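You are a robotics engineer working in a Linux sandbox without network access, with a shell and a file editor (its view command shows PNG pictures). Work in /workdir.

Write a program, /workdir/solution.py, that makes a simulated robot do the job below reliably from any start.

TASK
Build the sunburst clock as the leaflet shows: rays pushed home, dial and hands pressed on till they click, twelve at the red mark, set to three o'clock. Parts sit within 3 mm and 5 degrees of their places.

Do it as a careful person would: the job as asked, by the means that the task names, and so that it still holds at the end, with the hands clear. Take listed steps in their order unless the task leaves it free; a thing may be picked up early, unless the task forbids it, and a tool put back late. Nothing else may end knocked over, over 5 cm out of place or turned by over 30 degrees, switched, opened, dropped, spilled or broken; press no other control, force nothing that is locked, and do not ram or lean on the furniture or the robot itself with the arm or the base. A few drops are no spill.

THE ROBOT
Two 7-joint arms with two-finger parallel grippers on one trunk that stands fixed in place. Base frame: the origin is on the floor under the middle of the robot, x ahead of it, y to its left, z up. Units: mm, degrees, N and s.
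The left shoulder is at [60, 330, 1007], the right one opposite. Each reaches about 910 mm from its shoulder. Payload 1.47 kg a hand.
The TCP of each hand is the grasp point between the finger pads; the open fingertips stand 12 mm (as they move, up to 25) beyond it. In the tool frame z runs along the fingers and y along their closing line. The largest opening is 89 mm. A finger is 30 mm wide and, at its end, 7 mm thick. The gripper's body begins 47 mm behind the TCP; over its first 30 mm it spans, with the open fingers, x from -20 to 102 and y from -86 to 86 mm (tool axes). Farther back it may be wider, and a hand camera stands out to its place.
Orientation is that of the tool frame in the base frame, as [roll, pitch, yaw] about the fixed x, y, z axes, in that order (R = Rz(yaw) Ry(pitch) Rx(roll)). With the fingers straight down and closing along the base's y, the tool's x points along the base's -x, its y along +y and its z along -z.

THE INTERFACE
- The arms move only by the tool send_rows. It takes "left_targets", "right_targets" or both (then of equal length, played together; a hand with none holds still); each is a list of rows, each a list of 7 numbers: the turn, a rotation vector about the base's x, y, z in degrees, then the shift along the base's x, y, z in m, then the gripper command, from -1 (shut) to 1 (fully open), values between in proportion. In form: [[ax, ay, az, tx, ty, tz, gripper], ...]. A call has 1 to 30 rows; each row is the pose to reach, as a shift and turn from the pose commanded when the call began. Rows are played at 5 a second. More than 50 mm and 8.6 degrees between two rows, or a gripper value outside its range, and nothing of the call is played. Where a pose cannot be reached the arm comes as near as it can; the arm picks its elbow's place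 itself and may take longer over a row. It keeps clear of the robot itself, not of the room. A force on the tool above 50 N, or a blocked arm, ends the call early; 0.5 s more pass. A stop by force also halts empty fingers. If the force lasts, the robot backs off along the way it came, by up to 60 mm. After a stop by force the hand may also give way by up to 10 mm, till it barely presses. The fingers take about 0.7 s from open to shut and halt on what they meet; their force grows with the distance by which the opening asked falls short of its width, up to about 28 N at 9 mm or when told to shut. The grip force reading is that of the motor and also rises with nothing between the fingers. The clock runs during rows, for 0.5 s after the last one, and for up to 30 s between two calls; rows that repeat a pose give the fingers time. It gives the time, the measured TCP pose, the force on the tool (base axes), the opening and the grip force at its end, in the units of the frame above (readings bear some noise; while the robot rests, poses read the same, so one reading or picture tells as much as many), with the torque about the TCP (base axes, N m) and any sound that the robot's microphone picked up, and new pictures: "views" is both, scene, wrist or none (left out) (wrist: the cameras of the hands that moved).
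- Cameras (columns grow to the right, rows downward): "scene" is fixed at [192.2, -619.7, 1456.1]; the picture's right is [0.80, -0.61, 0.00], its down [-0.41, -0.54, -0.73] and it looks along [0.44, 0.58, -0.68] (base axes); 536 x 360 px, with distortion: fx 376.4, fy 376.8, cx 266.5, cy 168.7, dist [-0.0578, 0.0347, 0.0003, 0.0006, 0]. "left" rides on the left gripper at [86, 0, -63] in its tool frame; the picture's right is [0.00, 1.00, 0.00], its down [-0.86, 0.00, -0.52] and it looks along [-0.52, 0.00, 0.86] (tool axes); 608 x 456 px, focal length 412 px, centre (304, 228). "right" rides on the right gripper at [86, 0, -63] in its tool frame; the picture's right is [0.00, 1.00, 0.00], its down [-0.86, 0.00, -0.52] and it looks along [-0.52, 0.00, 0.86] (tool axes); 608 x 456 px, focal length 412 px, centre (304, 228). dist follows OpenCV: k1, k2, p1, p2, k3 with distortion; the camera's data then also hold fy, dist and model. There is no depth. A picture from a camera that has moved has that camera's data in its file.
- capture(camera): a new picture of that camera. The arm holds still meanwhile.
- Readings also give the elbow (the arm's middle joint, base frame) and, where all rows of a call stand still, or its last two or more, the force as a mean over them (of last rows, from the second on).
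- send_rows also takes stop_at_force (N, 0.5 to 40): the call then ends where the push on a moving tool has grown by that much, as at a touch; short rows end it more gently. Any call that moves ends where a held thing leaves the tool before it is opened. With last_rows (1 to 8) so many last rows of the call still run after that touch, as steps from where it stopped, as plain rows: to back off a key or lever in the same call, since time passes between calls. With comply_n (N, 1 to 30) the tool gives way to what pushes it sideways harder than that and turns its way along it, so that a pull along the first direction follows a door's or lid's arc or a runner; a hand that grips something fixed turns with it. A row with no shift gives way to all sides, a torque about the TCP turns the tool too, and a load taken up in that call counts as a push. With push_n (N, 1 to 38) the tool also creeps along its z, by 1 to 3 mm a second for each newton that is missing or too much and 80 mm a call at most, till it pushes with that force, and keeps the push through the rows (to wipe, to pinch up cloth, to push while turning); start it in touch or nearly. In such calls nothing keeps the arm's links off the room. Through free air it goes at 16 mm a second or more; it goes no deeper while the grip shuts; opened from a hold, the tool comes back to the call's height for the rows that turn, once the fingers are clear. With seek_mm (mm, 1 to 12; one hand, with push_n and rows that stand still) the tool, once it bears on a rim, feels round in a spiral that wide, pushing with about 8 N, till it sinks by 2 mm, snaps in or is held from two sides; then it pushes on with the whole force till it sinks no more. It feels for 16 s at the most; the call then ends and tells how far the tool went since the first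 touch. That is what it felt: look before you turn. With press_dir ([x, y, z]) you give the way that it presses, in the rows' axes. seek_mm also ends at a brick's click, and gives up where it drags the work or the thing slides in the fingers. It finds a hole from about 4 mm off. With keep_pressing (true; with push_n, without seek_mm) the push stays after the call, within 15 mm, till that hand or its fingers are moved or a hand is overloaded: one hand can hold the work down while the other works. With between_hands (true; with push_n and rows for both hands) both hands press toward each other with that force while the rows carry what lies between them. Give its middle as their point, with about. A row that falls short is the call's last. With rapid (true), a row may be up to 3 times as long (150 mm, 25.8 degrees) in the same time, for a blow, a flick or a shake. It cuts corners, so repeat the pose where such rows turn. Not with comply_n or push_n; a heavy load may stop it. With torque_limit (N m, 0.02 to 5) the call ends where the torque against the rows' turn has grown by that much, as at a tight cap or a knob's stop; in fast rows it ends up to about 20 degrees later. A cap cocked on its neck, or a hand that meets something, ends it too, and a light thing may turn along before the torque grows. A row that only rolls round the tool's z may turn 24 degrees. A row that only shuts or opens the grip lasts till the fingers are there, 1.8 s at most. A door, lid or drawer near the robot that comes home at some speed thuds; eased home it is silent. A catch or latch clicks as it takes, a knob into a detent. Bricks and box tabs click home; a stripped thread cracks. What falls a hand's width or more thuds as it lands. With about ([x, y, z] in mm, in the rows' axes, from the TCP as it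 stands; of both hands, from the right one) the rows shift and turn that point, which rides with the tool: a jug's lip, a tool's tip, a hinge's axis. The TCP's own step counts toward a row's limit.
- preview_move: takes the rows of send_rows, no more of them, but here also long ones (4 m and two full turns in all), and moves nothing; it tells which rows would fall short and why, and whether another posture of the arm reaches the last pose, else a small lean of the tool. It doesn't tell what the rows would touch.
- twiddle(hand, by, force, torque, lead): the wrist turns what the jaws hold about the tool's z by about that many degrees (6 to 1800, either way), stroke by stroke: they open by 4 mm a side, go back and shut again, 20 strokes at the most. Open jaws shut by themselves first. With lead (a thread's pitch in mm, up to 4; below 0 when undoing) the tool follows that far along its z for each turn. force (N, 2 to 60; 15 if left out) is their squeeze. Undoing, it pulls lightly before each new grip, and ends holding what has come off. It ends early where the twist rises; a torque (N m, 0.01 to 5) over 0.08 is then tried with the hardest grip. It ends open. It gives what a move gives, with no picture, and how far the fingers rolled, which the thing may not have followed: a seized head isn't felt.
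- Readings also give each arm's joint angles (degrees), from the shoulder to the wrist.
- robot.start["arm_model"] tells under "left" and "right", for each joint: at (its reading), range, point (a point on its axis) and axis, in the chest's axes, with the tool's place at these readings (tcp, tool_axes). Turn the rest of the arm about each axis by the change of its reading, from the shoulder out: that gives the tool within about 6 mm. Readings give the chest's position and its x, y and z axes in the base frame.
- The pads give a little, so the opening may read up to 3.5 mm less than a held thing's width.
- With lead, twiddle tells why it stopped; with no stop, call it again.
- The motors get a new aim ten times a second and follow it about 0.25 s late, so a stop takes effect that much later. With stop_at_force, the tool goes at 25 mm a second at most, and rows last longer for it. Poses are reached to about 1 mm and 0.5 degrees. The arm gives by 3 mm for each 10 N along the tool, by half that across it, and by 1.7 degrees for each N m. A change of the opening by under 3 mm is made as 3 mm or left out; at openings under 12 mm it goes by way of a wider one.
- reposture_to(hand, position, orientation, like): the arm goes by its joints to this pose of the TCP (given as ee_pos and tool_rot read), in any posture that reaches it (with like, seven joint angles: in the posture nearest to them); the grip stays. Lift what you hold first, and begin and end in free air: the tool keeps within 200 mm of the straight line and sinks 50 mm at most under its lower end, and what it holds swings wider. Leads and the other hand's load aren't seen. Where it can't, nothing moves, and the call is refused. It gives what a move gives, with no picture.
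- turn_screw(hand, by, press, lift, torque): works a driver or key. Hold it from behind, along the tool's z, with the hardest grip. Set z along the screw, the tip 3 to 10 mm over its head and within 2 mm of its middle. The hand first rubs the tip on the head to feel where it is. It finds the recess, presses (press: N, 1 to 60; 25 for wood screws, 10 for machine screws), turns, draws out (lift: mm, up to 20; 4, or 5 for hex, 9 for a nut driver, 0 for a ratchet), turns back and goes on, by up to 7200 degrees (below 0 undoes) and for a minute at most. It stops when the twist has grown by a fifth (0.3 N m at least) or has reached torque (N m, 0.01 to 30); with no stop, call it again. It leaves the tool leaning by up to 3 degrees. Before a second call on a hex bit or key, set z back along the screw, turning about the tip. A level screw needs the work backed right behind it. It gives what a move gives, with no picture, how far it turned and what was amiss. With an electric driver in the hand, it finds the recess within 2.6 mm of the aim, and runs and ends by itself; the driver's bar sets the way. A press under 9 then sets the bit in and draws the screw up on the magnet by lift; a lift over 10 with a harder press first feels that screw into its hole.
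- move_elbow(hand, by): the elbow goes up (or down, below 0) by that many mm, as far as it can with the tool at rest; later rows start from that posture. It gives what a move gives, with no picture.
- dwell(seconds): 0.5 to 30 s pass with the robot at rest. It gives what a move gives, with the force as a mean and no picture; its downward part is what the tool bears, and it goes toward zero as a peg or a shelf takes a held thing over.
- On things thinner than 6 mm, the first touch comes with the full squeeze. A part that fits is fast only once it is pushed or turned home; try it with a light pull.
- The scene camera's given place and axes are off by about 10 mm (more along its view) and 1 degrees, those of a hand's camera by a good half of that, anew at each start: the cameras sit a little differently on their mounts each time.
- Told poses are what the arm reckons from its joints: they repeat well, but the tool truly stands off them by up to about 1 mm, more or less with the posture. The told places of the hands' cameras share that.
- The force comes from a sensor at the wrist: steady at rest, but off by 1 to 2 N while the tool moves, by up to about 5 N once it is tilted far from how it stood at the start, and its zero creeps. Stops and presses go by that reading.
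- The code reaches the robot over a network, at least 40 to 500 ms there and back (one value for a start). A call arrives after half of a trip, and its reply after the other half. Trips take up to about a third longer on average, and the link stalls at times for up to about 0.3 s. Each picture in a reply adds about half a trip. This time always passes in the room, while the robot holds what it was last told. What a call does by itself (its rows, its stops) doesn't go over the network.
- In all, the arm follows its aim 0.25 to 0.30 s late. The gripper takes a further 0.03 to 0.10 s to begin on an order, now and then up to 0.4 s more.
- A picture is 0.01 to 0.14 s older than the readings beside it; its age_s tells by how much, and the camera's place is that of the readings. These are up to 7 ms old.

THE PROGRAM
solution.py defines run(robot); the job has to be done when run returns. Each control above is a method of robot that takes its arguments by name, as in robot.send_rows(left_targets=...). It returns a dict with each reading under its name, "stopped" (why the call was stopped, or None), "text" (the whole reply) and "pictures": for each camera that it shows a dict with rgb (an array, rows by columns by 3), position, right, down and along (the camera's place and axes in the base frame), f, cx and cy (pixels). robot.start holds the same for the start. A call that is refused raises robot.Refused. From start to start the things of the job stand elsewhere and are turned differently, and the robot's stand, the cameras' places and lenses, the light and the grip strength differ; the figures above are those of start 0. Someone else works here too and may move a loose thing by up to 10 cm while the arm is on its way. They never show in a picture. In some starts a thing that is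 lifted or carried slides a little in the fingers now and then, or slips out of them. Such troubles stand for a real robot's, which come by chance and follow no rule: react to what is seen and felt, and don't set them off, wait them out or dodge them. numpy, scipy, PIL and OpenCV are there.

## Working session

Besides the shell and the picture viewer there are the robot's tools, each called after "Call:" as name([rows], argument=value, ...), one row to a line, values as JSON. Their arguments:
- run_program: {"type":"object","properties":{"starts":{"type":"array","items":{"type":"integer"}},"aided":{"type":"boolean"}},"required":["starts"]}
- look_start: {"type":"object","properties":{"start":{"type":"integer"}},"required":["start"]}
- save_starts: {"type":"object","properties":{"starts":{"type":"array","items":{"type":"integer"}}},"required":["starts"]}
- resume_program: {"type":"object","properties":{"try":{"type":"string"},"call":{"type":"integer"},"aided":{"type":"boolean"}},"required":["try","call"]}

Start 0 reads:
clock: 0.0
left_ee_pos: [423.6, 186.8, 1032.6]
left_tool_rot: [180.0, 0.0, 180.0]
left_wrist_force: [0.0, 0.1, -0.1]
left_wrist_torque: [-0.01, 0.0, 0.0]
left_finger_gap: 88.8
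left_finger_force: 0.0
left_joint angles: [38.9, -17.7, -15.2, 123.5, -4.8, 73.7, -154.2]
left_elbow: [37.0, 366.0, 1302.2]
right_ee_pos: [371.9, -123.4, 1072.2]
right_tool_rot: [179.9, 0.1, 179.9]
right_wrist_force: [-0.1, 0.0, 0.0]
right_wrist_torque: [0.0, -0.01, 0.0]
right_finger_gap: 88.8
right_finger_force: 0.0
right_joint angles: [61.8, -22.5, -22.9, 119.9, -8.7, 81.0, -138.1]
right_elbow: [46.0, -399.0, 1295.9]
chest position: [0.1, 0.2, 1006.9]
chest axes: [[1.0, -0.0004, 0.0], [0.0004, 1.0, 0.0], [0.0, 0.0, 1.0]]
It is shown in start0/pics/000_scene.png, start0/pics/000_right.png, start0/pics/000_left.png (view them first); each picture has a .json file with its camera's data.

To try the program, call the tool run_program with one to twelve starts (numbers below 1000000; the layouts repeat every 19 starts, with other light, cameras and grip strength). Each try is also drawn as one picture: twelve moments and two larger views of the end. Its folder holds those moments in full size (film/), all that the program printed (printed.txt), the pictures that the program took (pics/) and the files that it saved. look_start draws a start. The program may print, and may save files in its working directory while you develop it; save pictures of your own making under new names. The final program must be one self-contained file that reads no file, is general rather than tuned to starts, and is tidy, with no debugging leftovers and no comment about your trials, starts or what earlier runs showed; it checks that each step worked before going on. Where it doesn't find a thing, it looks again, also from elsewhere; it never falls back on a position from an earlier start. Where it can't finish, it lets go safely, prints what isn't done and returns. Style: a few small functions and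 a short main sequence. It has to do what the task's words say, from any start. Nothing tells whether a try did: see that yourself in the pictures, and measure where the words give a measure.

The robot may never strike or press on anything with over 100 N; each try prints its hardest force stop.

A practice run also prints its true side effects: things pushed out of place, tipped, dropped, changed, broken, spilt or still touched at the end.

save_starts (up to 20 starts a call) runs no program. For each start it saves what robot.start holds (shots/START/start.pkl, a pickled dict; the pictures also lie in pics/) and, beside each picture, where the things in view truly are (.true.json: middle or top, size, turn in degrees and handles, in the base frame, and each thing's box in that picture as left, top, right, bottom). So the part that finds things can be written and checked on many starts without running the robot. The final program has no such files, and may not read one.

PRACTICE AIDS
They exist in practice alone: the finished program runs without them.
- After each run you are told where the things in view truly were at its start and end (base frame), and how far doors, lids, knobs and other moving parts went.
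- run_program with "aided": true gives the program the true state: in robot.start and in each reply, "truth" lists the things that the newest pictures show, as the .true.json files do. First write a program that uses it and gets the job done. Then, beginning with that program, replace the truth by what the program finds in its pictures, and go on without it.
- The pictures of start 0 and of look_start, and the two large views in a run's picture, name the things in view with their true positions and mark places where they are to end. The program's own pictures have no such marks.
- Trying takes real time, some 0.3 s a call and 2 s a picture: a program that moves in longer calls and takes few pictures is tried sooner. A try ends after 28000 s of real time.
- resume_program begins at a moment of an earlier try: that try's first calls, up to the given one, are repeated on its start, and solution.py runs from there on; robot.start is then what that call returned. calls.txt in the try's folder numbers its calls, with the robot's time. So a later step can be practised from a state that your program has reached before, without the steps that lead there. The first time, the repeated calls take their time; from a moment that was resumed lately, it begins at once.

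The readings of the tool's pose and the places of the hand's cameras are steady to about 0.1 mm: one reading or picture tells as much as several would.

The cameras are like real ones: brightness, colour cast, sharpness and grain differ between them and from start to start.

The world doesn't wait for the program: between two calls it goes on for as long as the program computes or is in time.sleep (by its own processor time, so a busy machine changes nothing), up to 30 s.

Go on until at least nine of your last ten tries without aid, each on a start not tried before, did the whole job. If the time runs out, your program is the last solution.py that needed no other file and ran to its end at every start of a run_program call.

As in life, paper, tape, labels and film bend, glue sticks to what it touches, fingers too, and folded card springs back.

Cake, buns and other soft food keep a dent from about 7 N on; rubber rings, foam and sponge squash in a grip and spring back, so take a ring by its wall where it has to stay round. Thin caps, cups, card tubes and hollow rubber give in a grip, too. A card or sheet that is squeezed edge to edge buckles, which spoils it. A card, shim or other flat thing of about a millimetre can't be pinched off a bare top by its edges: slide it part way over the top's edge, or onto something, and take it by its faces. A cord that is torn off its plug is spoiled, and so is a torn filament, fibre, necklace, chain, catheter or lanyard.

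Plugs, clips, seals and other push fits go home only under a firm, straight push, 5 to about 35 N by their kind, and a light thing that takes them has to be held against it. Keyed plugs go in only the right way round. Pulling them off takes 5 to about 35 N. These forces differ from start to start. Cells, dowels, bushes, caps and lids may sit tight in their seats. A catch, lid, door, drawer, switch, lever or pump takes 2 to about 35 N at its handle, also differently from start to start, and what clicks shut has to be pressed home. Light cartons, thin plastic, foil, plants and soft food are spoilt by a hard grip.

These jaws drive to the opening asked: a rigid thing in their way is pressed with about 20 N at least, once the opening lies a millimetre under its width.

```bash
cd /workdir; ls -laR . | head -50; cat start0/pics/*.json; nproc; free -g; python3 --version; pip list 2>/dev/null
```

```text
.:
total 16
drwxr-xr-x  4 agent agent 4096 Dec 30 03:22 .
drwxr-xr-x 22 root  root  4096 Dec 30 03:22 ..
drwxr-xr-x  2 agent agent 4096 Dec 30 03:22 pics
drwxr-xr-x  3 agent agent 4096 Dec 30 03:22 start0

./pics:
total 8
drwxr-xr-x 2 agent agent 4096 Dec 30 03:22 .
drwxr-xr-x 4 agent agent 4096 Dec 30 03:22 ..

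./start0:
total 12
drwxr-xr-x 3 agent agent 4096 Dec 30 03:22 .
drwxr-xr-x 4 agent agent 4096 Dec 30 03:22 ..
drwxr-xr-x 2 agent agent 4096 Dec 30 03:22 pics

./start0/pics:
total 1044
drwxr-xr-x 2 agent agent   4096 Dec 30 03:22 .
drwxr-xr-x 3 agent agent   4096 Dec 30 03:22 ..
-rw-r--r-- 1 agent agent    190 Jan  1  1970 000_left.json
-rw-r--r-- 1 agent agent 374640 Jan  1  1970 000_left.png
-rw-r--r-- 1 agent agent    195 Jan  1  1970 000_right.json
-rw-r--r-- 1 agent agent 354903 Jan  1  1970 000_right.png
-rw-r--r-- 1 agent agent    274 Jan  1  1970 000_scene.json
-rw-r--r-- 1 agent agent 313301 Jan  1  1970 000_scene.png
{"position": [336.9, 187.2, 1095.7], "right": [-0.0001, 1.0, 0.0], "down": [0.8566, 0.0001, 0.5161], "along": [0.5161, 0.0001, -0.8566], "f": 411.5, "cx": 304.0, "cy": 228.0, "age_s": 0.047}{"position": [286.2, -125.0, 1136.1], "right": [0.0016, 1.0, 0.0008], "down": [0.8558, -0.0017, 0.5172], "along": [0.5172, -0.0001, -0.8558], "f": 411.5, "cx": 304.0, "cy": 228.0, "age_s": 0.026}{"position": [192.2, -619.7, 1456.1], "right": [0.795, -0.6067, 0.0], "down": [-0.4135, -0.5418, -0.7317], "along": [0.4439, 0.5817, -0.6816], "f": 376.4, "cx": 266.5, "cy": 168.7, "fy": 376.8, "dist": [-0.0578, 0.0347, 0.0003, 0.0006, 0], "model": "radial", "age_s": 0.097}2
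               total        used        free      shared  buff/cache   available
Mem:               3           0           3           0           0           3
Swap:              0           0           0
Python 3.13.15
```

View /workdir/start0/pics/000_scene.png

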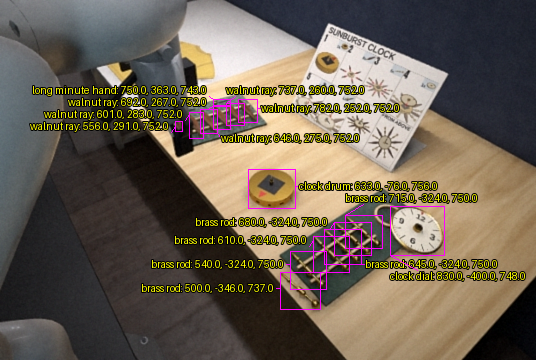

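View /workdir/start0/pics/000_right.png

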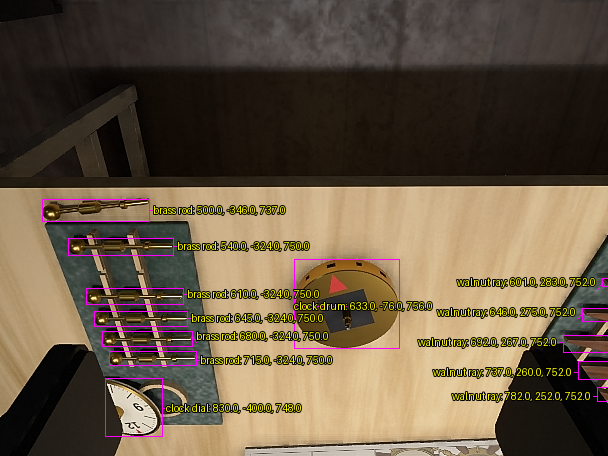

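View /workdir/start0/pics/000_left.png

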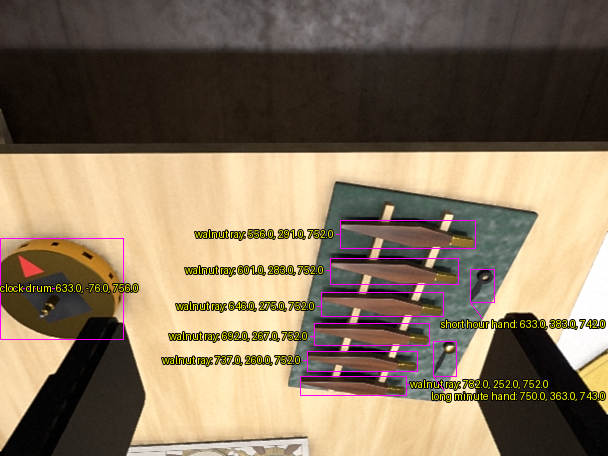

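Call:
save_starts(starts=[0,1,2,3,4,5,6,7,8,9,10,11,12,13,14,15,16,17,18])

```text
shots/0: start.pkl, pics/000_scene.true.json, pics/000_right.true.json, pics/000_left.true.json
shots/1: start.pkl, pics/000_scene.true.json, pics/000_right.true.json, pics/000_left.true.json
shots/2: start.pkl, pics/000_scene.true.json, pics/000_right.true.json, pics/000_left.true.json
shots/3: start.pkl, pics/000_scene.true.json, pics/000_right.true.json, pics/000_left.true.json
shots/4: start.pkl, pics/000_scene.true.json, pics/000_right.true.json, pics/000_left.true.json
shots/5: start.pkl, pics/000_scene.true.json, pics/000_right.true.json, pics/000_left.true.json
shots/6: start.pkl, pics/000_scene.true.json, pics/000_right.true.json, pics/000_left.true.json
shots/7: start.pkl, pics/000_scene.true.json, pics/000_right.true.json, pics/000_left.true.json
shots/8: start.pkl, pics/000_scene.true.json, pics/000_right.true.json, pics/000_left.true.json
shots/9: start.pkl, pics/000_scene.true.json, pics/000_right.true.json, pics/000_left.true.json
shots/10: start.pkl, pics/000_scene.true.json, pics/000_right.true.json, pics/000_left.true.json
shots/11: start.pkl, pics/000_scene.true.json, pics/000_right.true.json, pics/000_left.true.json
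shots/12: start.pkl, pics/000_scene.true.json, pics/000_right.true.json, pics/000_left.true.json
shots/13: start.pkl, pics/000_scene.true.json, pics/000_right.true.json, pics/000_left.true.json
shots/14: start.pkl, pics/000_scene.true.json, pics/000_right.true.json, pics/000_left.true.json
shots/15: start.pkl, pics/000_scene.true.json, pics/000_right.true.json, pics/000_left.true.json
shots/16: start.pkl, pics/000_scene.true.json, pics/000_right.true.json, pics/000_left.true.json
shots/17: start.pkl, pics/000_scene.true.json, pics/000_right.true.json, pics/000_left.true.json
shots/18: start.pkl, pics/000_scene.true.json, pics/000_right.true.json, pics/000_left.true.json
```

Call:
look_start(start=1)

```text
clock: 0.0
left_ee_pos: [444.8, 127.2, 1011.5]
left_tool_rot: [179.9, -0.1, 179.9]
left_wrist_force: [-0.3, 0.0, -0.1]
left_wrist_torque: [0.0, -0.04, 0.0]
left_finger_gap: 88.8
left_finger_force: 0.0
left_joint angles: [40.6, -8.2, -12.0, 118.3, -1.9, 69.9, -150.8]
left_elbow: [74.2, 332.0, 1303.9]
right_ee_pos: [401.5, -230.3, 1036.9]
right_tool_rot: [-180.0, 0.1, 179.9]
right_wrist_force: [0.0, 0.0, 0.0]
right_wrist_torque: [0.0, -0.01, 0.0]
right_finger_gap: 88.8
right_finger_force: 0.0
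right_joint angles: [76.8, -38.3, -45.7, 127.3, -26.6, 82.4, -138.1]
right_elbow: [62.0, -487.0, 1260.0]
chest position: [-0.0, 0.0, 1007.0]
chest axes: [[1.0, -0.0004, 0.0], [0.0004, 1.0, 0.0], [0.0, 0.0, 1.0]]
pictures: runs/002_start1/pics/000_scene.png, runs/002_start1/pics/000_right.png, runs/002_start1/pics/000_left.png
```

```bash
cd /workdir; ls -R shots/0 runs; python3 -c "
import pickle,json
s=pickle.load(open('shots/0/start.pkl','rb'))
for k,v in s.items():
    if k=='pictures':
        for c,p in v.items(): print(c,{a:(b if a!='rgb' else b.shape) for a,b in p.items()})
    else: print(k,v)
for c in ['scene','left','right']:
    print(c)
    t=json.load(open(f'shots/0/pics/000_{c}.true.json'))
    print(json.dumps(t)[:5000])
"; python3 -c "import numpy,scipy,cv2,PIL;print(numpy.__version__,scipy.__version__,cv2.__version__,PIL.__version__)"
```

```text
runs:
002_start1

runs/002_start1:
pics

runs/002_start1/pics:
000_left.json
000_left.png
000_right.json
000_right.png
000_scene.json
000_scene.png

shots/0:
pics
start.pkl

shots/0/pics:
000_left.json
000_left.png
000_left.true.json
000_right.json
000_right.png
000_right.true.json
000_scene.json
000_scene.png
000_scene.true.json
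stopped None
text clock: 0.0
left_ee_pos: [423.6, 186.8, 1032.6]
left_tool_rot: [180.0, 0.0, 180.0]
left_wrist_force: [0.0, 0.1, -0.1]
left_wrist_torque: [-0.01, 0.0, 0.0]
left_finger_gap: 88.8
left_finger_force: 0.0
left_joint angles: [38.9, -17.7, -15.2, 123.5, -4.8, 73.7, -154.2]
left_elbow: [37.0, 366.0, 1302.2]
right_ee_pos: [371.9, -123.4, 1072.2]
right_tool_rot: [179.9, 0.1, 179.9]
right_wrist_force: [-0.1, 0.0, 0.0]
right_wrist_torque: [0.0, -0.01, 0.0]
right_finger_gap: 88.8
right_finger_force: 0.0
right_joint angles: [61.8, -22.5, -22.9, 119.9, -8.7, 81.0, -138.1]
right_elbow: [46.0, -399.0, 1295.9]
chest position: [0.1, 0.2, 1006.9]
chest axes: [[1.0, -0.0004, 0.0], [0.0004, 1.0, 0.0], [0.0, 0.0, 1.0]]
clock 0.0
left_ee_pos [423.6, 186.8, 1032.6]
left_tool_rot [180.0, 0.0, 180.0]
left_wrist_force [0.0, 0.1, -0.1]
left_wrist_torque [-0.01, 0.0, 0.0]
left_finger_gap 88.8
left_finger_force 0.0
left_joint angles [38.9, -17.7, -15.2, 123.5, -4.8, 73.7, -154.2]
left_elbow [37.0, 366.0, 1302.2]
right_ee_pos [371.9, -123.4, 1072.2]
right_tool_rot [179.9, 0.1, 179.9]
right_wrist_force [-0.1, 0.0, 0.0]
right_wrist_torque [0.0, -0.01, 0.0]
right_finger_gap 88.8
right_finger_force 0.0
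right_joint angles [61.8, -22.5, -22.9, 119.9, -8.7, 81.0, -138.1]
right_elbow [46.0, -399.0, 1295.9]
chest position [0.1, 0.2, 1006.9]
chest axes [[1.0, -0.0004, 0.0], [0.0004, 1.0, 0.0], [0.0, 0.0, 1.0]]
scene {'position': array([ 192.2, -619.7, 1456.1]), 'right': array([ 0.795 , -0.6067,  0.    ]), 'down': array([-0.4135, -0.5418, -0.7317]), 'along': array([ 0.4439,  0.5817, -0.6816]), 'f': 376.4, 'cx': 266.5, 'cy': 168.7, 'fy': 376.8, 'dist': array([-0.0578,  0.0347,  0.0003,  0.0006,  0.    ]), 'model': 'radial', 'age_s': 0.097, 'rgb': (360, 536, 3)}
right {'position': array([ 286.2, -125. , 1136.1]), 'right': array([1.6e-03, 1.0e+00, 8.0e-04]), 'down': array([ 0.8558, -0.0017,  0.5172]), 'along': array([ 5.172e-01, -1.000e-04, -8.558e-01]), 'f': 411.5, 'cx': 304.0, 'cy': 228.0, 'age_s': 0.026, 'rgb': (456, 608, 3)}
left {'position': array([ 336.9,  187.2, 1095.7]), 'right': array([-1.e-04,  1.e+00,  0.e+00]), 'down': array([8.566e-01, 1.000e-04, 5.161e-01]), 'along': array([ 5.161e-01,  1.000e-04, -8.566e-01]), 'f': 411.5, 'cx': 304.0, 'cy': 228.0, 'age_s': 0.047, 'rgb': (456, 608, 3)}
arm_model {'left': {'at': [38.9, -17.71, -15.16, 123.52, -4.76, 73.68, -154.22], 'range': [[-175.0, 175.0], [-116.0, 118.0], [-175.0, 175.0], [-3.0, 181.0], [-175.0, 175.0], [-95.0, 178.0], [-175.0, 175.0]], 'point': [[60.0, 330.0, 0.0], [60.0, 330.0, 0.0], [-9.4, 386.0, 279.1], [36.8, 366.3, 294.5], [355.2, 219.8, 272.3], [355.2, 219.8, 272.3], [423.6, 186.8, 175.3]], 'axis': [[0.0, 0.0, -1.0], [0.6279, 0.7783, 0.0], [0.2367, -0.191, -0.9526], [0.4122, 0.9076, -0.0795], [-0.8642, 0.4171, 0.2813], [0.4347, 0.9006, 0.0001], [0.0003, -0.0002, 1.0]], 'slides': [False, False, False, False, False, False, False], 'tcp': [423.6, 186.8, 25.5], 'tool_axes': [[-1.0, -0.0002, 0.0003], [-0.0002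, 1.0, 0.0002], [-0.0003, 0.0002, -1.0]]}, 'right': {'at': [61.82, -22.5, -22.91, 119.87, -8.66, 81.03, -138.1], 'range': [[-175.0, 175.0], [-116.0, 118.0], [-175.0, 175.0], [-3.0, 181.0], [-175.0, 175.0], [-95.0, 178.0], [-175.0, 175.0]], 'point': [[60.0, -330.0, 0.0], [60.0, -330.0, 0.0], [7.0, -428.8, 270.7], [46.2, -399.1, 289.2], [314.9, -174.2, 312.0], [314.9, -174.2, 312.0], [371.6, -123.4, 215.1]], 'axis': [[0.0, 0.0, 1.0], [-0.8814, 0.4723, 0.0], [-0.1807, -0.3373, 0.9239], [-0.6421, 0.7521, 0.1489], [0.7361, 0.659, -0.1545], [-0.667, 0.745, 0.0001], [0.001, 0.001, -1.0]], 'slides': [False, False, False, False, False, False, False], 'tcp': [371.7, -123.2, 65.3], 'tool_axes': [[-1.0, 0.0011, -0.001], [0.0011, 1.0, 0.001], [0.001, 0.001, -1.0]]}}
scene
{"time_s": 0.0, "things": [{"name": "clock drum", "centre": [633.0, -76.0, 756.0], "size": [124.0, 124.0, 52.0], "yaw": 108.0, "tilt": 0, "foot_top_z": [730.0, 783.0], "box": [248, 169, 295, 208]}, {"name": "walnut ray", "centre": [556.0, 291.0, 752.0], "size": [136.0, 24.0, 9.0], "yaw": -100.0, "tilt": 0, "foot_top_z": [748.0, 757.0], "box": [175, 121, 182, 131]}, {"name": "brass rod", "centre": [540.0, -324.0, 750.0], "size": [112.0, 18.0, 18.0], "yaw": -90.0, "tilt": 0, "foot_top_z": [741.0, 759.0], "box": [290, 251, 326, 289]}, {"name": "walnut ray", "centre": [601.0, 283.0, 752.0], "size": [136.0, 24.0, 9.0], "yaw": -100.0, "tilt": 0, "foot_top_z": [748.0, 757.0], "box": [189, 112, 203, 138]}, {"name": "brass rod", "centre": [500.0, -346.0, 737.0], "size": [112.0, 18.0, 18.0], "yaw": -85.0, "tilt": 3, "foot_top_z": [725.0, 748.0], "box": [280, 272, 320, 309]}, {"name": "walnut ray", "centre": [646.0, 275.0, 752.0], "size": [136.0, 24.0, 9.0], "yaw": -100.0, "tilt": 0, "foot_top_z": [748.0, 757.0], "box": [200,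 109, 217, 133]}, {"name": "brass rod", "centre": [610.0, -324.0, 750.0], "size": [112.0, 18.0, 18.0], "yaw": -90.0, "tilt": 0, "foot_top_z": [741.0, 759.0], "box": [313, 236, 349, 272]}, {"name": "walnut ray", "centre": [692.0, 267.0, 752.0], "size": [136.0, 24.0, 9.0], "yaw": -100.0, "tilt": 0, "foot_top_z": [748.0, 757.0], "box": [213, 106, 230, 129]}, {"name": "brass rod", "centre": [645.0, -324.0, 750.0], "size": [112.0, 18.0, 18.0], "yaw": -90.0, "tilt": 0, "foot_top_z": [741.0, 759.0], "box": [324, 229, 361, 264]}, {"name": "walnut ray", "centre": [737.0, 260.0, 752.0], "size": [136.0, 24.0, 9.0], "yaw": -100.0, "tilt": 0, "foot_top_z": [748.0, 757.0], "box": [226, 103, 244, 125]}, {"name": "brass rod", "centre": [680.0, -324.0, 750.0], "size": [112.0, 18.0, 18.0], "yaw": -90.0, "tilt": 0, "foot_top_z": [741.0, 759.0], "box": [334, 222, 371, 255]}, {"name": "walnut ray", "centre": [782.0, 252.0, 752.0], "size": [136.0, 24.0, 9.0], "yaw": -100.0, "tilt": 0, "foot_top_z": [748.0, 757.0], "box": [238, 99, 257, 122]}, {"name": "brass rod", "centre": [715.0, -324.0, 750.0], "size": [112.0, 18.0, 18.0], "yaw": -90.0, "tilt": 0, "foot_top_z": [741.0, 759.0], "box": [345, 215, 382, 248]}, {"name": "clock dial", "centre": [830.0, -400.0, 748.0], "size": [132.0, 132.0, 14.0], "yaw": -66.0, "tilt": 10, "foot_top_z": [727.0, 769.0], "box": [390, 206, 444, 255]}, {"name": "short hour hand", "centre": [633.0, 383.0, 742.0], "size": [47.0, 16.0, 8.0], "yaw": -10.0, "tilt": 0, "foot_top_z": [738.0, 746.0]}, {"name": "long minute hand", "centre": [750.0, 363.0, 743.0], "size": [14.0, 63.0, 10.0], "yaw": -100.0, "tilt": 0, "foot_top_z": [738.0, 748.0], "box": [213, 99, 230, 105]}]}
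left
{"time_s": 0.0, "things": [{"name": "clock drum", "centre": [633.0, -76.0, 756.0], "size": [124.0, 124.0, 52.0], "yaw": 108.0, "tilt": 0, "foot_top_z": [730.0, 783.0], "box": [0, 238, 123, 339]}, {"name": "walnut ray", "centre": [556.0, 291.0, 752.0], "size": [136.0, 24.0, 9.0], "yaw": -100.0, "tilt": 0, "foot_top_z": [748.0, 757.0], "box": [340, 220, 475, 248]}, {"name": "brass rod", "centre": [540.0, -324.0, 750.0], "size": [112.0, 18.0, 18.0], "yaw": -90.0, "tilt": 0, "foot_top_z": [741.0, 759.0]}, {"name": "walnut ray", "centre": [601.0, 283.0, 752.0], "size": [136.0, 24.0, 9.0], "yaw": -100.0, "tilt": 0, "foot_top_z": [748.0, 757.0], "box": [330, 258, 458, 284]}, {"name": "brass rod", "centre": [500.0, -346.0, 737.0], "size": [112.0, 18.0, 18.0], "yaw": -85.0, "tilt": 3, "foot_top_z": [725.0, 748.0]}, {"name": "walnut ray", "centre": [646.0, 275.0, 752.0], "size": [136.0, 24.0, 9.0], "yaw": -100.0, "tilt": 0, "foot_top_z": [748.0, 757.0], "box": [321, 292, 443, 316]}, {"name": "brass rod", "centre": [610.0, -324.0, 750.0], "size": [112.0, 18.0, 18.0], "yaw": -90.0, "tilt": 0, "foot_top_z": [741.0, 759.0]}, {"name": "walnut ray", "centre": [692.0, 267.0, 752.0], "size": [136.0, 24.0, 9.0], "yaw": -100.0, "tilt": 0, "foot_top_z": [748.0, 757.0], "box": [314, 323, 429, 345]}, {"name": "brass rod", "centre": [645.0, -324.0, 750.0], "size": [112.0, 18.0, 18.0], "yaw": -90.0, "tilt": 0, "foot_top_z": [741.0, 759.0]}, {"name": "walnut ray", "centre": [737.0, 260.0, 752.0], "size": [136.0, 24.0, 9.0], "yaw": -100.0, "tilt": 0, "foot_top_z": [748.0, 757.0], "box": [307, 351, 417, 371]}, {"name": "brass rod", "centre": [680.0, -324.0, 750.0], "size": [112.0, 18.0, 18.0], "yaw": -90.0, "tilt": 0, "foot_top_z": [741.0, 759.0]}, {"name": "walnut ray", "centre": [782.0, 252.0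, 752.0], "size": [136.0, 24.0, 9.0], "yaw": -100.0, "tilt": 0, "foot_top_z": [748.0, 757.0], "box": [300, 376, 406, 395]}, {"name": "brass rod", "centre": [715.0, -324.0, 750.0], "size": [112.0, 18.0, 18.0], "yaw": -90.0, "tilt": 0, "foot_top_z": [741.0, 759.0]}, {"name": "clock dial", "centre": [830.0, -400.0, 748.0], "size": [132.0, 132.0, 14.0], "yaw": -66.0, "tilt": 10, "foot_top_z": [727.0, 769.0]}, {"name": "short hour hand", "centre": [633.0, 383.0, 742.0], "size": [47.0, 16.0, 8.0], "yaw": -10.0, "tilt": 0, "foot_top_z": [738.0, 746.0], "box": [470, 269, 494, 302]}, {"name": "long minute hand", "centre": [750.0, 363.0, 743.0], "size": [14.0, 63.0, 10.0], "yaw": -100.0, "tilt": 0, "foot_top_z": [738.0, 748.0], "box": [433, 341, 456, 376]}]}
right
{"time_s": 0.0, "things": [{"name": "clock drum", "centre": [633.0, -76.0, 756.0], "size": [124.0, 124.0, 52.0], "yaw": 108.0, "tilt": 0, "foot_top_z": [730.0, 783.0], "box": [294, 259, 399, 348]}, {"name": "walnut ray", "centre": [556.0, 291.0, 752.0], "size": [136.0, 24.0, 9.0], "yaw": -100.0, "tilt": 0, "foot_top_z": [748.0, 757.0]}, {"name": "brass rod", "centre": [540.0, -324.0, 750.0], "size": [112.0, 18.0, 18.0], "yaw": -90.0, "tilt": 0, "foot_top_z": [741.0, 759.0], "box": [68, 238, 173, 255]}, {"name": "walnut ray", "centre": [601.0, 283.0, 752.0], "size": [136.0, 24.0, 9.0], "yaw": -100.0, "tilt": 0, "foot_top_z": [748.0, 757.0], "box": [602, 278, 608, 286]}, {"name": "brass rod", "centre": [500.0, -346.0, 737.0], "size": [112.0, 18.0, 18.0], "yaw": -85.0, "tilt": 3, "foot_top_z": [725.0, 748.0], "box": [42, 199, 149, 221]}, {"name": "walnut ray", "centre": [646.0, 275.0, 752.0], "size": [136.0, 24.0, 9.0], "yaw": -100.0, "tilt": 0, "foot_top_z": [748.0, 757.0], "box": [582, 308, 608, 321]}, {"name": "brass rod",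 "centre": [610.0, -324.0, 750.0], "size": [112.0, 18.0, 18.0], "yaw": -90.0, "tilt": 0, "foot_top_z": [741.0, 759.0], "box": [86, 288, 183, 304]}, {"name": "walnut ray", "centre": [692.0, 267.0, 752.0], "size": [136.0, 24.0, 9.0], "yaw": -100.0, "tilt": 0, "foot_top_z": [748.0, 757.0], "box": [563, 335, 608, 352]}, {"name": "brass rod", "centre": [645.0, -324.0, 750.0], "size": [112.0, 18.0, 18.0], "yaw": -90.0, "tilt": 0, "foot_top_z": [741.0, 759.0], "box": [94, 311, 187, 326]}, {"name": "walnut ray", "centre": [737.0, 260.0, 752.0], "size": [136.0, 24.0, 9.0], "yaw": -100.0, "tilt": 0, "foot_top_z": [748.0, 757.0], "box": [578, 361, 608, 379]}, {"name": "brass rod", "centre": [680.0, -324.0, 750.0], "size": [112.0, 18.0, 18.0], "yaw": -90.0, "tilt": 0, "foot_top_z": [741.0, 759.0], "box": [102, 331, 192, 346]}, {"name": "walnut ray", "centre": [782.0, 252.0, 752.0], "size": [136.0, 24.0, 9.0], "yaw": -100.0, "tilt": 0, "foot_top_z": [748.0, 757.0], "box": [597, 387, 608, 401]}, {"name": "brass rod", "centre": [715.0, -324.0, 750.0], "size": [112.0, 18.0, 18.0], "yaw": -90.0, "tilt": 0, "foot_top_z": [741.0, 759.0], "box": [109, 351, 196, 365]}, {"name": "clock dial", "centre": [830.0, -400.0, 748.0], "size": [132.0, 132.0, 14.0], "yaw": -66.0, "tilt": 10, "foot_top_z": [727.0, 769.0], "box": [105, 378, 162, 436]}, {"name": "short hour hand", "centre": [633.0, 383.0, 742.0], "size": [47.0, 16.0, 8.0], "yaw": -10.0, "tilt": 0, "foot_top_z": [738.0, 746.0]}, {"name": "long minute hand", "centre": [750.0, 363.0, 743.0], "size": [14.0, 63.0, 10.0], "yaw": -100.0, "tilt": 0, "foot_top_z": [738.0, 748.0]}]}
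2.3.5 1.16.1 4.12.0 12.3.0
```

View /workdir/runs/002_start1/pics/000_scene.png

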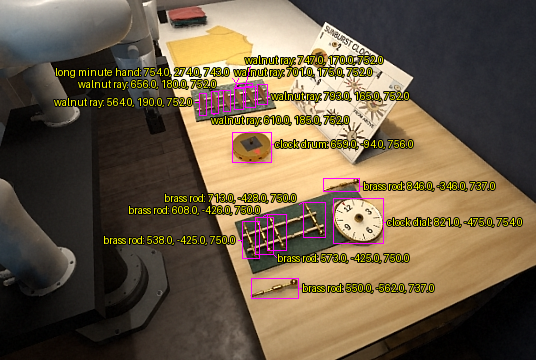

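```bash
cd /workdir; mkdir -p w; cat > w/mont.py <<'E'
import pickle,json,numpy as np,cv2
ims=[]
for i in range(19):
    s=pickle.load(open(f'shots/{i}/start.pkl','rb'))
    im=s['pictures']['scene']['rgb'][:,:,::-1].copy()
    im=cv2.resize(im,(536,360))
    cv2.putText(im,str(i),(5,25),0,1,(0,255,255),2)
    ims.append(im)
    print(i,s['pictures']['scene']['rgb'].shape,s['pictures']['left']['rgb'].shape,s['pictures']['left']['f'],s['pictures']['right']['f'],s['pictures']['left'].get('dist'),s['pictures']['scene']['position'], s['chest position'], s['left_ee_pos'],s['right_ee_pos'])
ims.append(np.zeros_like(ims[0]))
cv2.imwrite('w/m0.png',np.vstack([np.hstack(ims[r*3:r*3+3]) for r in range(3)]))
cv2.imwrite('w/m1.png',np.vstack([np.hstack(ims[9+r*3:9+r*3+3]) for r in range(3)]))
for i in range(19):
    t=json.load(open(f'shots/{i}/pics/000_scene.true.json'))['things']
    print('---',i)
    for x in t:
        if x['name'] in('walnut ray','brass rod') and x['tilt']==0 and x['centre'][2]>745: continue
        print('  ',x['name'],x['centre'],x['yaw'],x['tilt'],x['foot_top_z'],x['size'])
    for n in ('walnut ray','brass rod'):
        print('  ',n,[(int(x['centre'][0]),int(x['centre'][1]),int(x['centre'][2]),int(x['yaw'])) for x in t if x['name']==n and x['tilt']==0 and x['centre'][2]>745])
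E
python3 w/mont.py
```

```text
0 (360, 536, 3) (456, 608, 3) 411.5 411.5 None [ 192.2 -619.7 1456.1] [0.1, 0.2, 1006.9] [423.6, 186.8, 1032.6] [371.9, -123.4, 1072.2]
1 (360, 536, 3) (456, 608, 3) 411.5 411.5 None [ 430.5 -853.2 1467.1] [-0.0, 0.0, 1007.0] [444.8, 127.2, 1011.5] [401.5, -230.3, 1036.9]
2 (360, 536, 3) (456, 608, 3) 411.5 411.5 None [ 785.9 -841.  1393.6] [0.1, 0.0, 1007.0] [431.9, 166.8, 1017.8] [424.7, -182.2, 1056.0]
3 (360, 536, 3) (456, 608, 3) 411.5 411.5 None [ 448.8 -869.7 1483.2] [-0.1, 0.1, 1006.8] [461.3, 654.6, 994.1] [421.2, -191.5, 1072.1]
4 (360, 536, 3) (456, 608, 3) 411.5 411.5 None [ 554.5  714.1 1397.1] [-0.1, 0.1, 1007.0] [423.3, 186.0, 1050.8] [426.0, -180.0, 1030.0]
5 (360, 536, 3) (456, 608, 3) 411.5 411.5 None [    6.9 -1043.8  1789.8] [0.1, 0.1, 1007.0] [469.9, 645.4, 998.2] [326.1, -629.2, 1047.3]
6 (360, 536, 3) (456, 608, 3) 411.5 411.5 None [ 321.  -785.8 1347.2] [-0.1, 0.1, 1007.0] [421.7, 189.9, 1069.0] [437.3, -151.9, 1050.3]
7 (360, 536, 3) (456, 608, 3) 411.5 411.5 None [ 324.6 -377.  1764.1] [0.0, 0.1, 1006.9] [314.3, 639.7, 1015.8] [444.4, -131.6, 1038.8]
8 (360, 536, 3) (456, 608, 3) 411.5 411.5 None [ 207.   697.6 1678.8] [0.2, 0.0, 1006.9] [327.8, 628.8, 1035.6] [451.6, -100.5, 1000.4]
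9 (360, 536, 3) (456, 608, 3) 411.5 411.5 None [ 426.   312.  1671.8] [-0.0, -0.1, 1006.9] [428.0, 176.5, 1062.2] [524.4, -321.6, 975.1]
10 (360, 536, 3) (456, 608, 3) 411.5 411.5 None [ 108.4  903.7 1928.3] [0.2, 0.1, 1007.0] [327.5, 628.2, 979.1] [450.9, -105.3, 1029.0]
11 (360, 536, 3) (456, 608, 3) 411.5 411.5 None [ 401.6 -869.9 1567.4] [0.1, -0.0, 1006.8] [371.5, 581.8, 1074.9] [427.3, -179.1, 1074.1]
12 (360, 536, 3) (456, 608, 3) 411.5 411.5 None [ 641.8  757.  1408.3] [-0.1, -0.0, 1007.0] [482.2, 229.1, 980.0] [344.7, -610.9, 1027.5]
13 (360, 536, 3) (456, 608, 3) 411.5 411.5 None [ 279.4  819.9 1587.8] [-0.1, -0.1, 1007.0] [344.4, 611.8, 1050.4] [421.8, -190.4, 1073.7]
14 (360, 536, 3) (456, 608, 3) 411.5 411.5 None [ 619.9  938.1 1553.9] [0.1, 0.0, 1007.2] [449.7, 668.6, 1024.0] [424.8, -181.9, 1029.1]
15 (360, 536, 3) (456, 608, 3) 411.5 411.5 None [ 574.7  403.2 1628.3] [0.1, -0.1, 1007.0] [538.4, 197.7, 989.7] [575.4, -247.8, 974.5]
16 (360, 536, 3) (456, 608, 3) 411.5 411.5 None [ 158.4  523.3 1730.3] [0.0, 0.0, 1007.2] [467.1, 647.4, 1007.1] [406.0, -221.7, 1084.1]
17 (360, 536, 3) (456, 608, 3) 411.5 411.5 None [ 697.4 -609.6 1630.8] [-0.0, 0.1, 1006.9] [446.4, 233.6, 1076.2] [448.6, -114.4, 977.1]
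18 (360, 536, 3) (456, 608, 3) 411.5 411.5 None [ 311.2 -536.1 1594.7] [-0.1, -0.1, 1006.9] [476.9, 251.4, 997.5] [376.5, -107.8, 1076.9]
--- 0
   clock drum [633.0, -76.0, 756.0] 108.0 0 [730.0, 783.0] [124.0, 124.0, 52.0]
   brass rod [500.0, -346.0, 737.0] -85.0 3 [725.0, 748.0] [112.0, 18.0, 18.0]
   clock dial [830.0, -400.0, 748.0] -66.0 10 [727.0, 769.0] [132.0, 132.0, 14.0]
   short hour hand [633.0, 383.0, 742.0] -10.0 0 [738.0, 746.0] [47.0, 16.0, 8.0]
   long minute hand [750.0, 363.0, 743.0] -100.0 0 [738.0, 748.0] [14.0, 63.0, 10.0]
   walnut ray [(556, 291, 752, -100), (601, 283, 752, -100), (646, 275, 752, -100), (692, 267, 752, -100), (737, 260, 752, -100), (782, 252, 752, -100)]
   brass rod [(540, -324, 750, -90), (610, -324, 750, -90), (645, -324, 750, -90), (680, -324, 750, -90), (715, -324, 750, -90)]
--- 1
   clock drum [659.0, -94.0, 756.0] -173.0 0 [730.0, 783.0] [124.0, 124.0, 52.0]
   brass rod [846.0, -346.0, 737.0] -6.0 3 [725.0, 748.0] [112.0, 18.0, 18.0]
   brass rod [550.0, -562.0, 737.0] -5.0 54 [721.0, 752.0] [112.0, 18.0, 18.0]
   clock dial [821.0, -475.0, 754.0] 16.0 9 [736.0, 772.0] [132.0, 132.0, 14.0]
   short hour hand [636.0, 286.0, 742.0] -6.0 0 [738.0, 746.0] [47.0, 16.0, 8.0]
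   long minute hand [754.0, 274.0, 743.0] -96.0 0 [738.0, 748.0] [14.0, 63.0, 10.0]
   walnut ray [(564, 190, 752, -96), (610, 185, 752, -96), (656, 180, 752, -96), (701, 175, 752, -96), (747, 170, 752, -96), (793, 165, 752, -96)]
   brass rod [(538, -425, 750, -91), (573, -425, 750, -91), (608, -426, 750, -91), (713, -428, 750, -91)]
--- 2
   clock drum [703.0, -131.0, 756.0] -18.0 0 [730.0, 783.0] [124.0, 124.0, 52.0]
   clock dial [865.0, -437.0, 750.0] 175.0 12 [728.0, 772.0] [132.0, 132.0, 14.0]
   short hour hand [632.0, 337.0, 742.0] -1.0 0 [738.0, 746.0] [47.0, 16.0, 8.0]
   long minute hand [751.0, 335.0, 743.0] -91.0 0 [738.0, 748.0] [14.0, 63.0, 10.0]
   walnut ray [(569, 234, 752, -91), (615, 233, 752, -91), (661, 232, 752, -91), (707, 232, 752, -91), (753, 231, 752, -91), (799, 230, 752, -91)]
   brass rod [(546, -368, 750, -95), (581, -371, 750, -95), (616, -374, 750, -95), (650, -377, 750, -95), (685, -380, 750, -95), (720, -383, 750, -95)]
--- 3
   clock drum [708.0, -60.0, 756.0] -171.0 0 [730.0, 783.0] [124.0, 124.0, 52.0]
   brass rod [605.0, -543.0, 737.0] -161.0 90 [725.0, 748.0] [112.0, 18.0, 18.0]
   brass rod [551.0, -376.0, 737.0] 85.0 3 [725.0, 748.0] [112.0, 18.0, 18.0]
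   brass rod [726.0, -536.0, 737.0] -2.0 126 [721.0, 752.0] [112.0, 18.0, 18.0]
   clock dial [885.0, -453.0, 755.0] 108.0 9 [734.0, 776.0] [132.0, 132.0, 14.0]
   short hour hand [679.0, 315.0, 742.0] -3.0 0 [738.0, 746.0] [47.0, 16.0, 8.0]
   long minute hand [798.0, 309.0, 743.0] -93.0 0 [738.0, 748.0] [14.0, 63.0, 10.0]
   walnut ray [(613, 214, 752, -93), (659, 212, 752, -93), (705, 209, 752, -93), (751, 207, 752, -93), (797, 205, 752, -93), (843, 202, 752, -93)]
   brass rod [(590, -424, 750, -90), (625, -424, 750, -90), (660, -424, 750, -90)]
--- 4
   clock drum [701.0, -39.0, 756.0] 151.0 0 [730.0, 783.0] [124.0, 124.0, 52.0]
   brass rod [683.0, -284.0, 737.0] 4.0 3 [725.0, 748.0] [112.0, 18.0, 18.0]
   brass rod [841.0, -285.0, 737.0] 1.0 3 [725.0, 748.0] [112.0, 18.0, 18.0]
   brass rod [504.0, -461.0, 737.0] 87.0 3 [725.0, 748.0] [112.0, 18.0, 18.0]
   clock dial [858.0, -468.0, 747.0] 54.0 8 [727.0, 767.0] [132.0, 132.0, 14.0]
   short hour hand [638.0, 356.0, 742.0] -7.0 0 [738.0, 746.0] [47.0, 16.0, 8.0]
   long minute hand [756.0, 340.0, 743.0] -97.0 0 [738.0, 748.0] [14.0, 63.0, 10.0]
   walnut ray [(565, 260, 752, -97), (610, 254, 752, -97), (656, 248, 752, -97), (702, 243, 752, -97), (747, 237, 752, -97), (793, 231, 752, -97)]
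   brass rod [(537, -395, 750, -88), (572, -394, 750, -88), (642, -392, 750, -88)]
--- 5
   clock drum [723.0, -159.0, 756.0] 117.0 0 [730.0, 783.0] [124.0, 124.0, 52.0]
   brass rod [595.0, -510.0, 737.0] 163.0 3 [725.0, 748.0] [112.0, 18.0, 18.0]
   clock dial [830.0, -503.0, 749.0] 2.0 11 [730.0, 768.0] [132.0, 132.0, 14.0]
   short hour hand [637.0, 320.0, 742.0] -9.0 0 [738.0, 746.0] [47.0, 16.0, 8.0]
   long minute hand [754.0, 301.0, 743.0] -99.0 0 [738.0, 748.0] [14.0, 63.0, 10.0]
   walnut ray [(560, 228, 752, -99), (605, 220, 752, -99), (651, 213, 752, -99), (696, 205, 752, -99), (742, 198, 752, -99), (787, 190, 752, -99)]
   brass rod [(541, -400, 750, -96), (576, -404, 750, -96), (611, -408, 750, -96), (645, -412, 750, -96), (715, -420, 750, -96)]
--- 6
   clock drum [687.0, -113.0, 756.0] -2.0 0 [730.0, 783.0] [124.0, 124.0, 52.0]
   clock dial [859.0, -400.0, 750.0] -62.0 9 [728.0, 771.0] [132.0, 132.0, 14.0]
   short hour hand [636.0, 381.0, 742.0] -5.0 0 [738.0, 746.0] [47.0, 16.0, 8.0]
   long minute hand [755.0, 371.0, 743.0] -95.0 0 [738.0, 748.0] [14.0, 63.0, 10.0]
   walnut ray [(567, 282, 752, -95), (613, 278, 752, -95), (659, 274, 752, -95), (705, 270, 752, -95), (751, 267, 752, -95), (797, 263, 752, -95)]
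   brass rod [(534, -376, 750, -86), (569, -373, 750, -86), (604, -371, 750, -86), (639, -368, 750, -86), (674, -366, 750, -86), (709, -363, 750, -86)]
--- 7
   clock drum [688.0, 72.0, 756.0] -153.0 0 [730.0, 783.0] [124.0, 124.0, 52.0]
   clock dial [856.0, -291.0, 751.0] 98.0 13 [729.0, 774.0] [132.0, 132.0, 14.0]
   short hour hand [636.0, 442.0, 742.0] -5.0 0 [738.0, 746.0] [47.0, 16.0, 8.0]
   long minute hand [755.0, 431.0, 743.0] -95.0 0 [738.0, 748.0] [14.0, 63.0, 10.0]
   walnut ray [(566, 344, 752, -95), (612, 340, 752, -95), (658, 336, 752, -95), (704, 331, 752, -95), (749, 327, 752, -95), (795, 322, 752, -95)]
   brass rod [(537, -282, 750, -92), (572, -283, 750, -92), (607, -284, 750, -92), (642, -285, 750, -92), (677, -286, 750, -92), (712, -287, 750, -92)]
--- 8
   clock drum [617.0, 5.0, 756.0] 51.0 0 [730.0, 783.0] [124.0, 124.0, 52.0]
   brass rod [629.0, -367.0, 743.0] 77.0 15 [728.0, 759.0] [112.0, 18.0, 18.0]
   brass rod [672.0, -148.0, 737.0] -177.0 90 [725.0, 748.0] [112.0, 18.0, 18.0]
   brass rod [865.0, -168.0, 737.0] -24.0 54 [721.0, 752.0] [112.0, 18.0, 18.0]
   clock dial [830.0, -347.0, 749.0] -144.0 11 [726.0, 773.0] [132.0, 132.0, 14.0]
   short hour hand [634.0, 422.0, 742.0] -2.0 0 [738.0, 746.0] [47.0, 16.0, 8.0]
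   long minute hand [753.0, 418.0, 743.0] -92.0 0 [738.0, 748.0] [14.0, 63.0, 10.0]
   walnut ray [(570, 320, 752, -92), (616, 319, 752, -92), (662, 317, 752, -92), (708, 316, 752, -92), (754, 314, 752, -92), (800, 312, 752, -92)]
   brass rod [(540, -270, 750, -91), (575, -271, 750, -91), (715, -274, 750, -91)]
--- 9
   clock drum [726.0, -106.0, 756.0] -71.0 0 [730.0, 783.0] [124.0, 124.0, 52.0]
   brass rod [686.0, -391.0, 737.0] 164.0 3 [725.0, 748.0] [112.0, 18.0, 18.0]
   clock dial [890.0, -547.0, 751.0] 70.0 9 [732.0, 770.0] [132.0, 132.0, 14.0]
   short hour hand [678.0, 280.0, 742.0] -4.0 0 [738.0, 746.0] [47.0, 16.0, 8.0]
   long minute hand [797.0, 271.0, 743.0] -94.0 0 [738.0, 748.0] [14.0, 63.0, 10.0]
   walnut ray [(610, 181, 752, -94), (656, 177, 752, -94), (702, 174, 752, -94), (748, 170, 752, -94), (794, 167, 752, -94), (839, 163, 752, -94)]
   brass rod [(583, -466, 750, -96), (618, -470, 750, -96), (687, -477, 750, -96), (722, -481, 750, -96), (757, -485, 750, -96)]
--- 10
   clock drum [624.0, -48.0, 756.0] -153.0 0 [730.0, 783.0] [124.0, 124.0, 52.0]
   brass rod [486.0, -339.0, 737.0] -94.0 174 [724.0, 749.0] [112.0, 18.0, 18.0]
   brass rod [734.0, -185.0, 737.0] -1.0 3 [725.0, 748.0] [112.0, 18.0, 18.0]
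   clock dial [845.0, -324.0, 752.0] 157.0 9 [733.0, 770.0] [132.0, 132.0, 14.0]
   short hour hand [626.0, 410.0, 742.0] 2.0 0 [738.0, 746.0] [47.0, 16.0, 8.0]
   long minute hand [745.0, 414.0, 743.0] -88.0 0 [738.0, 748.0] [14.0, 63.0, 10.0]
   walnut ray [(569, 304, 752, -88), (615, 305, 752, -88), (661, 307, 752, -88), (707, 309, 752, -88), (753, 310, 752, -88), (799, 312, 752, -88)]
   brass rod [(564, -316, 750, -84), (599, -312, 750, -84), (633, -309, 750, -84), (668, -305, 750, -84)]
--- 11
   clock drum [722.0, -54.0, 756.0] 77.0 0 [730.0, 783.0] [124.0, 124.0, 52.0]
   brass rod [523.0, -370.0, 746.0] 68.0 9 [729.0, 764.0] [112.0, 18.0, 18.0]
   brass rod [649.0, -342.0, 737.0] -179.0 3 [725.0, 748.0] [112.0, 18.0, 18.0]
   brass rod [588.0, -524.0, 737.0] -172.0 54 [721.0, 752.0] [112.0, 18.0, 18.0]
   brass rod [738.0, -386.0, 745.0] 6.0 3 [733.0, 756.0] [112.0, 18.0, 18.0]
   clock dial [864.0, -507.0, 746.0] 35.0 8 [728.0, 765.0] [132.0, 132.0, 14.0]
   short hour hand [629.0, 271.0, 742.0] -5.0 0 [738.0, 746.0] [47.0, 16.0, 8.0]
   long minute hand [747.0, 261.0, 743.0] -95.0 0 [738.0, 748.0] [14.0, 63.0, 10.0]
   walnut ray [(559, 173, 752, -95), (605, 169, 752, -95), (651, 165, 752, -95), (697, 161, 752, -95), (743, 157, 752, -95), (789, 153, 752, -95)]
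   brass rod [(610, -424, 750, -90), (645, -424, 750, -90)]
--- 12
   clock drum [688.0, -102.0, 756.0] -126.0 0 [730.0, 783.0] [124.0, 124.0, 52.0]
   clock dial [839.0, -393.0, 753.0] -142.0 9 [732.0, 775.0] [132.0, 132.0, 14.0]
   short hour hand [632.0, 347.0, 742.0] -1.0 0 [738.0, 746.0] [47.0, 16.0, 8.0]
   long minute hand [751.0, 346.0, 743.0] -91.0 0 [738.0, 748.0] [14.0, 63.0, 10.0]
   walnut ray [(571, 244, 752, -91), (617, 244, 752, -91), (663, 243, 752, -91), (709, 242, 752, -91), (755, 242, 752, -91), (801, 241, 752, -91)]
   brass rod [(535, -363, 750, -90), (570, -364, 750, -90), (605, -364, 750, -90), (640, -364, 750, -90), (675, -364, 750, -90), (710, -364, 750, -90)]
--- 13
   clock drum [694.0, 3.0, 756.0] 150.0 0 [730.0, 783.0] [124.0, 124.0, 52.0]
   brass rod [547.0, -497.0, 737.0] 12.0 162 [722.0, 751.0] [112.0, 18.0, 18.0]
   clock dial [839.0, -426.0, 747.0] -44.0 9 [727.0, 768.0] [132.0, 132.0, 14.0]
   short hour hand [642.0, 381.0, 742.0] -13.0 0 [738.0, 746.0] [47.0, 16.0, 8.0]
   long minute hand [758.0, 355.0, 743.0] -103.0 0 [738.0, 748.0] [14.0, 63.0, 10.0]
   walnut ray [(559, 293, 752, -103), (604, 283, 752, -103), (649, 273, 752, -103), (694, 263, 752, -103), (739, 252, 752, -103), (784, 242, 752, -103)]
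   brass rod [(558, -371, 750, -85), (593, -368, 750, -85), (628, -365, 750, -85), (663, -362, 750, -85), (698, -359, 750, -85)]
--- 14
   clock drum [621.0, -141.0, 756.0] 61.0 0 [730.0, 783.0] [124.0, 124.0, 52.0]
   brass rod [505.0, -365.0, 737.0] -89.0 3 [725.0, 748.0] [112.0, 18.0, 18.0]
   brass rod [608.0, -286.0, 737.0] 176.0 3 [725.0, 748.0] [112.0, 18.0, 18.0]
   clock dial [808.0, -401.0, 755.0] 54.0 0 [748.0, 762.0] [132.0, 132.0, 14.0]
   short hour hand [626.0, 338.0, 742.0] 0.0 0 [738.0, 746.0] [47.0, 16.0, 8.0]
   long minute hand [745.0, 338.0, 743.0] -90.0 0 [738.0, 748.0] [14.0, 63.0, 10.0]
   walnut ray [(565, 234, 752, -90), (611, 234, 752, -90), (657, 234, 752, -90), (703, 234, 752, -90), (749, 234, 752, -90), (795, 234, 752, -90)]
   brass rod [(540, -374, 750, -90), (610, -374, 750, -90), (645, -374, 750, -90), (680, -374, 750, -90)]
--- 15
   clock drum [727.0, -103.0, 756.0] 112.0 0 [730.0, 783.0] [124.0, 124.0, 52.0]
   brass rod [505.0, -405.0, 741.0] 110.0 25 [727.0, 756.0] [112.0, 18.0, 18.0]
   brass rod [602.0, -474.0, 745.0] 174.0 3 [733.0, 756.0] [112.0, 18.0, 18.0]
   clock dial [821.0, -419.0, 755.0] 94.0 0 [748.0, 762.0] [132.0, 132.0, 14.0]
   short hour hand [626.0, 273.0, 742.0] -4.0 0 [738.0, 746.0] [47.0, 16.0, 8.0]
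   long minute hand [744.0, 265.0, 743.0] -94.0 0 [738.0, 748.0] [14.0, 63.0, 10.0]
   walnut ray [(559, 173, 752, -94), (605, 170, 752, -94), (650, 167, 752, -94), (696, 164, 752, -94), (742, 161, 752, -94), (788, 158, 752, -94)]
   brass rod [(572, -391, 750, -93), (607, -393, 750, -93), (677, -397, 750, -93), (712, -399, 750, -93)]
--- 16
   clock drum [728.0, -132.0, 756.0] 156.0 0 [730.0, 783.0] [124.0, 124.0, 52.0]
   clock dial [829.0, -443.0, 753.0] -104.0 9 [733.0, 774.0] [132.0, 132.0, 14.0]
   short hour hand [628.0, 314.0, 742.0] -5.0 0 [738.0, 746.0] [47.0, 16.0, 8.0]
   long minute hand [747.0, 305.0, 743.0] -95.0 0 [738.0, 748.0] [14.0, 63.0, 10.0]
   walnut ray [(560, 215, 752, -95), (605, 212, 752, -95), (651, 208, 752, -95), (697, 204, 752, -95), (743, 201, 752, -95), (789, 197, 752, -95)]
   brass rod [(526, -439, 750, -83), (561, -435, 750, -83), (596, -431, 750, -83), (631, -426, 750, -83), (665, -422, 750, -83), (700, -418, 750, -83)]
--- 17
   clock drum [611.0, 32.0, 756.0] 102.0 0 [730.0, 783.0] [124.0, 124.0, 52.0]
   brass rod [809.0, -269.0, 746.0] 45.0 17 [727.0, 766.0] [112.0, 18.0, 18.0]
   brass rod [503.0, -354.0, 737.0] -91.0 3 [725.0, 748.0] [112.0, 18.0, 18.0]
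   clock dial [834.0, -411.0, 747.0] -172.0 9 [728.0, 766.0] [132.0, 132.0, 14.0]
   short hour hand [634.0, 407.0, 742.0] -6.0 0 [738.0, 746.0] [47.0, 16.0, 8.0]
   long minute hand [752.0, 395.0, 743.0] -96.0 0 [738.0, 748.0] [14.0, 63.0, 10.0]
   walnut ray [(563, 310, 752, -96), (608, 305, 752, -96), (654, 301, 752, -96), (700, 296, 752, -96), (746, 291, 752, -96), (791, 286, 752, -96)]
   brass rod [(540, -324, 750, -90), (575, -324, 750, -90), (645, -324, 750, -90), (715, -324, 750, -90)]
--- 18
   clock drum [745.0, 64.0, 756.0] -8.0 0 [730.0, 783.0] [124.0, 124.0, 52.0]
   brass rod [599.0, -432.0, 737.0] -160.0 177 [725.0, 749.0] [112.0, 18.0, 18.0]
   brass rod [587.0, -168.0, 737.0] 10.0 162 [722.0, 751.0] [112.0, 18.0, 18.0]
   clock dial [808.0, -280.0, 755.0] -90.0 0 [748.0, 762.0] [132.0, 132.0, 14.0]
   short hour hand [632.0, 426.0, 742.0] -8.0 0 [738.0, 746.0] [47.0, 16.0, 8.0]
   long minute hand [750.0, 409.0, 743.0] -98.0 0 [738.0, 748.0] [14.0, 63.0, 10.0]
   walnut ray [(557, 332, 752, -98), (603, 325, 752, -98), (648, 319, 752, -98), (694, 312, 752, -98), (739, 306, 752, -98), (785, 299, 752, -98)]
   brass rod [(540, -274, 750, -90), (575, -274, 750, -90), (645, -274, 750, -90), (715, -274, 750, -90)]
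```

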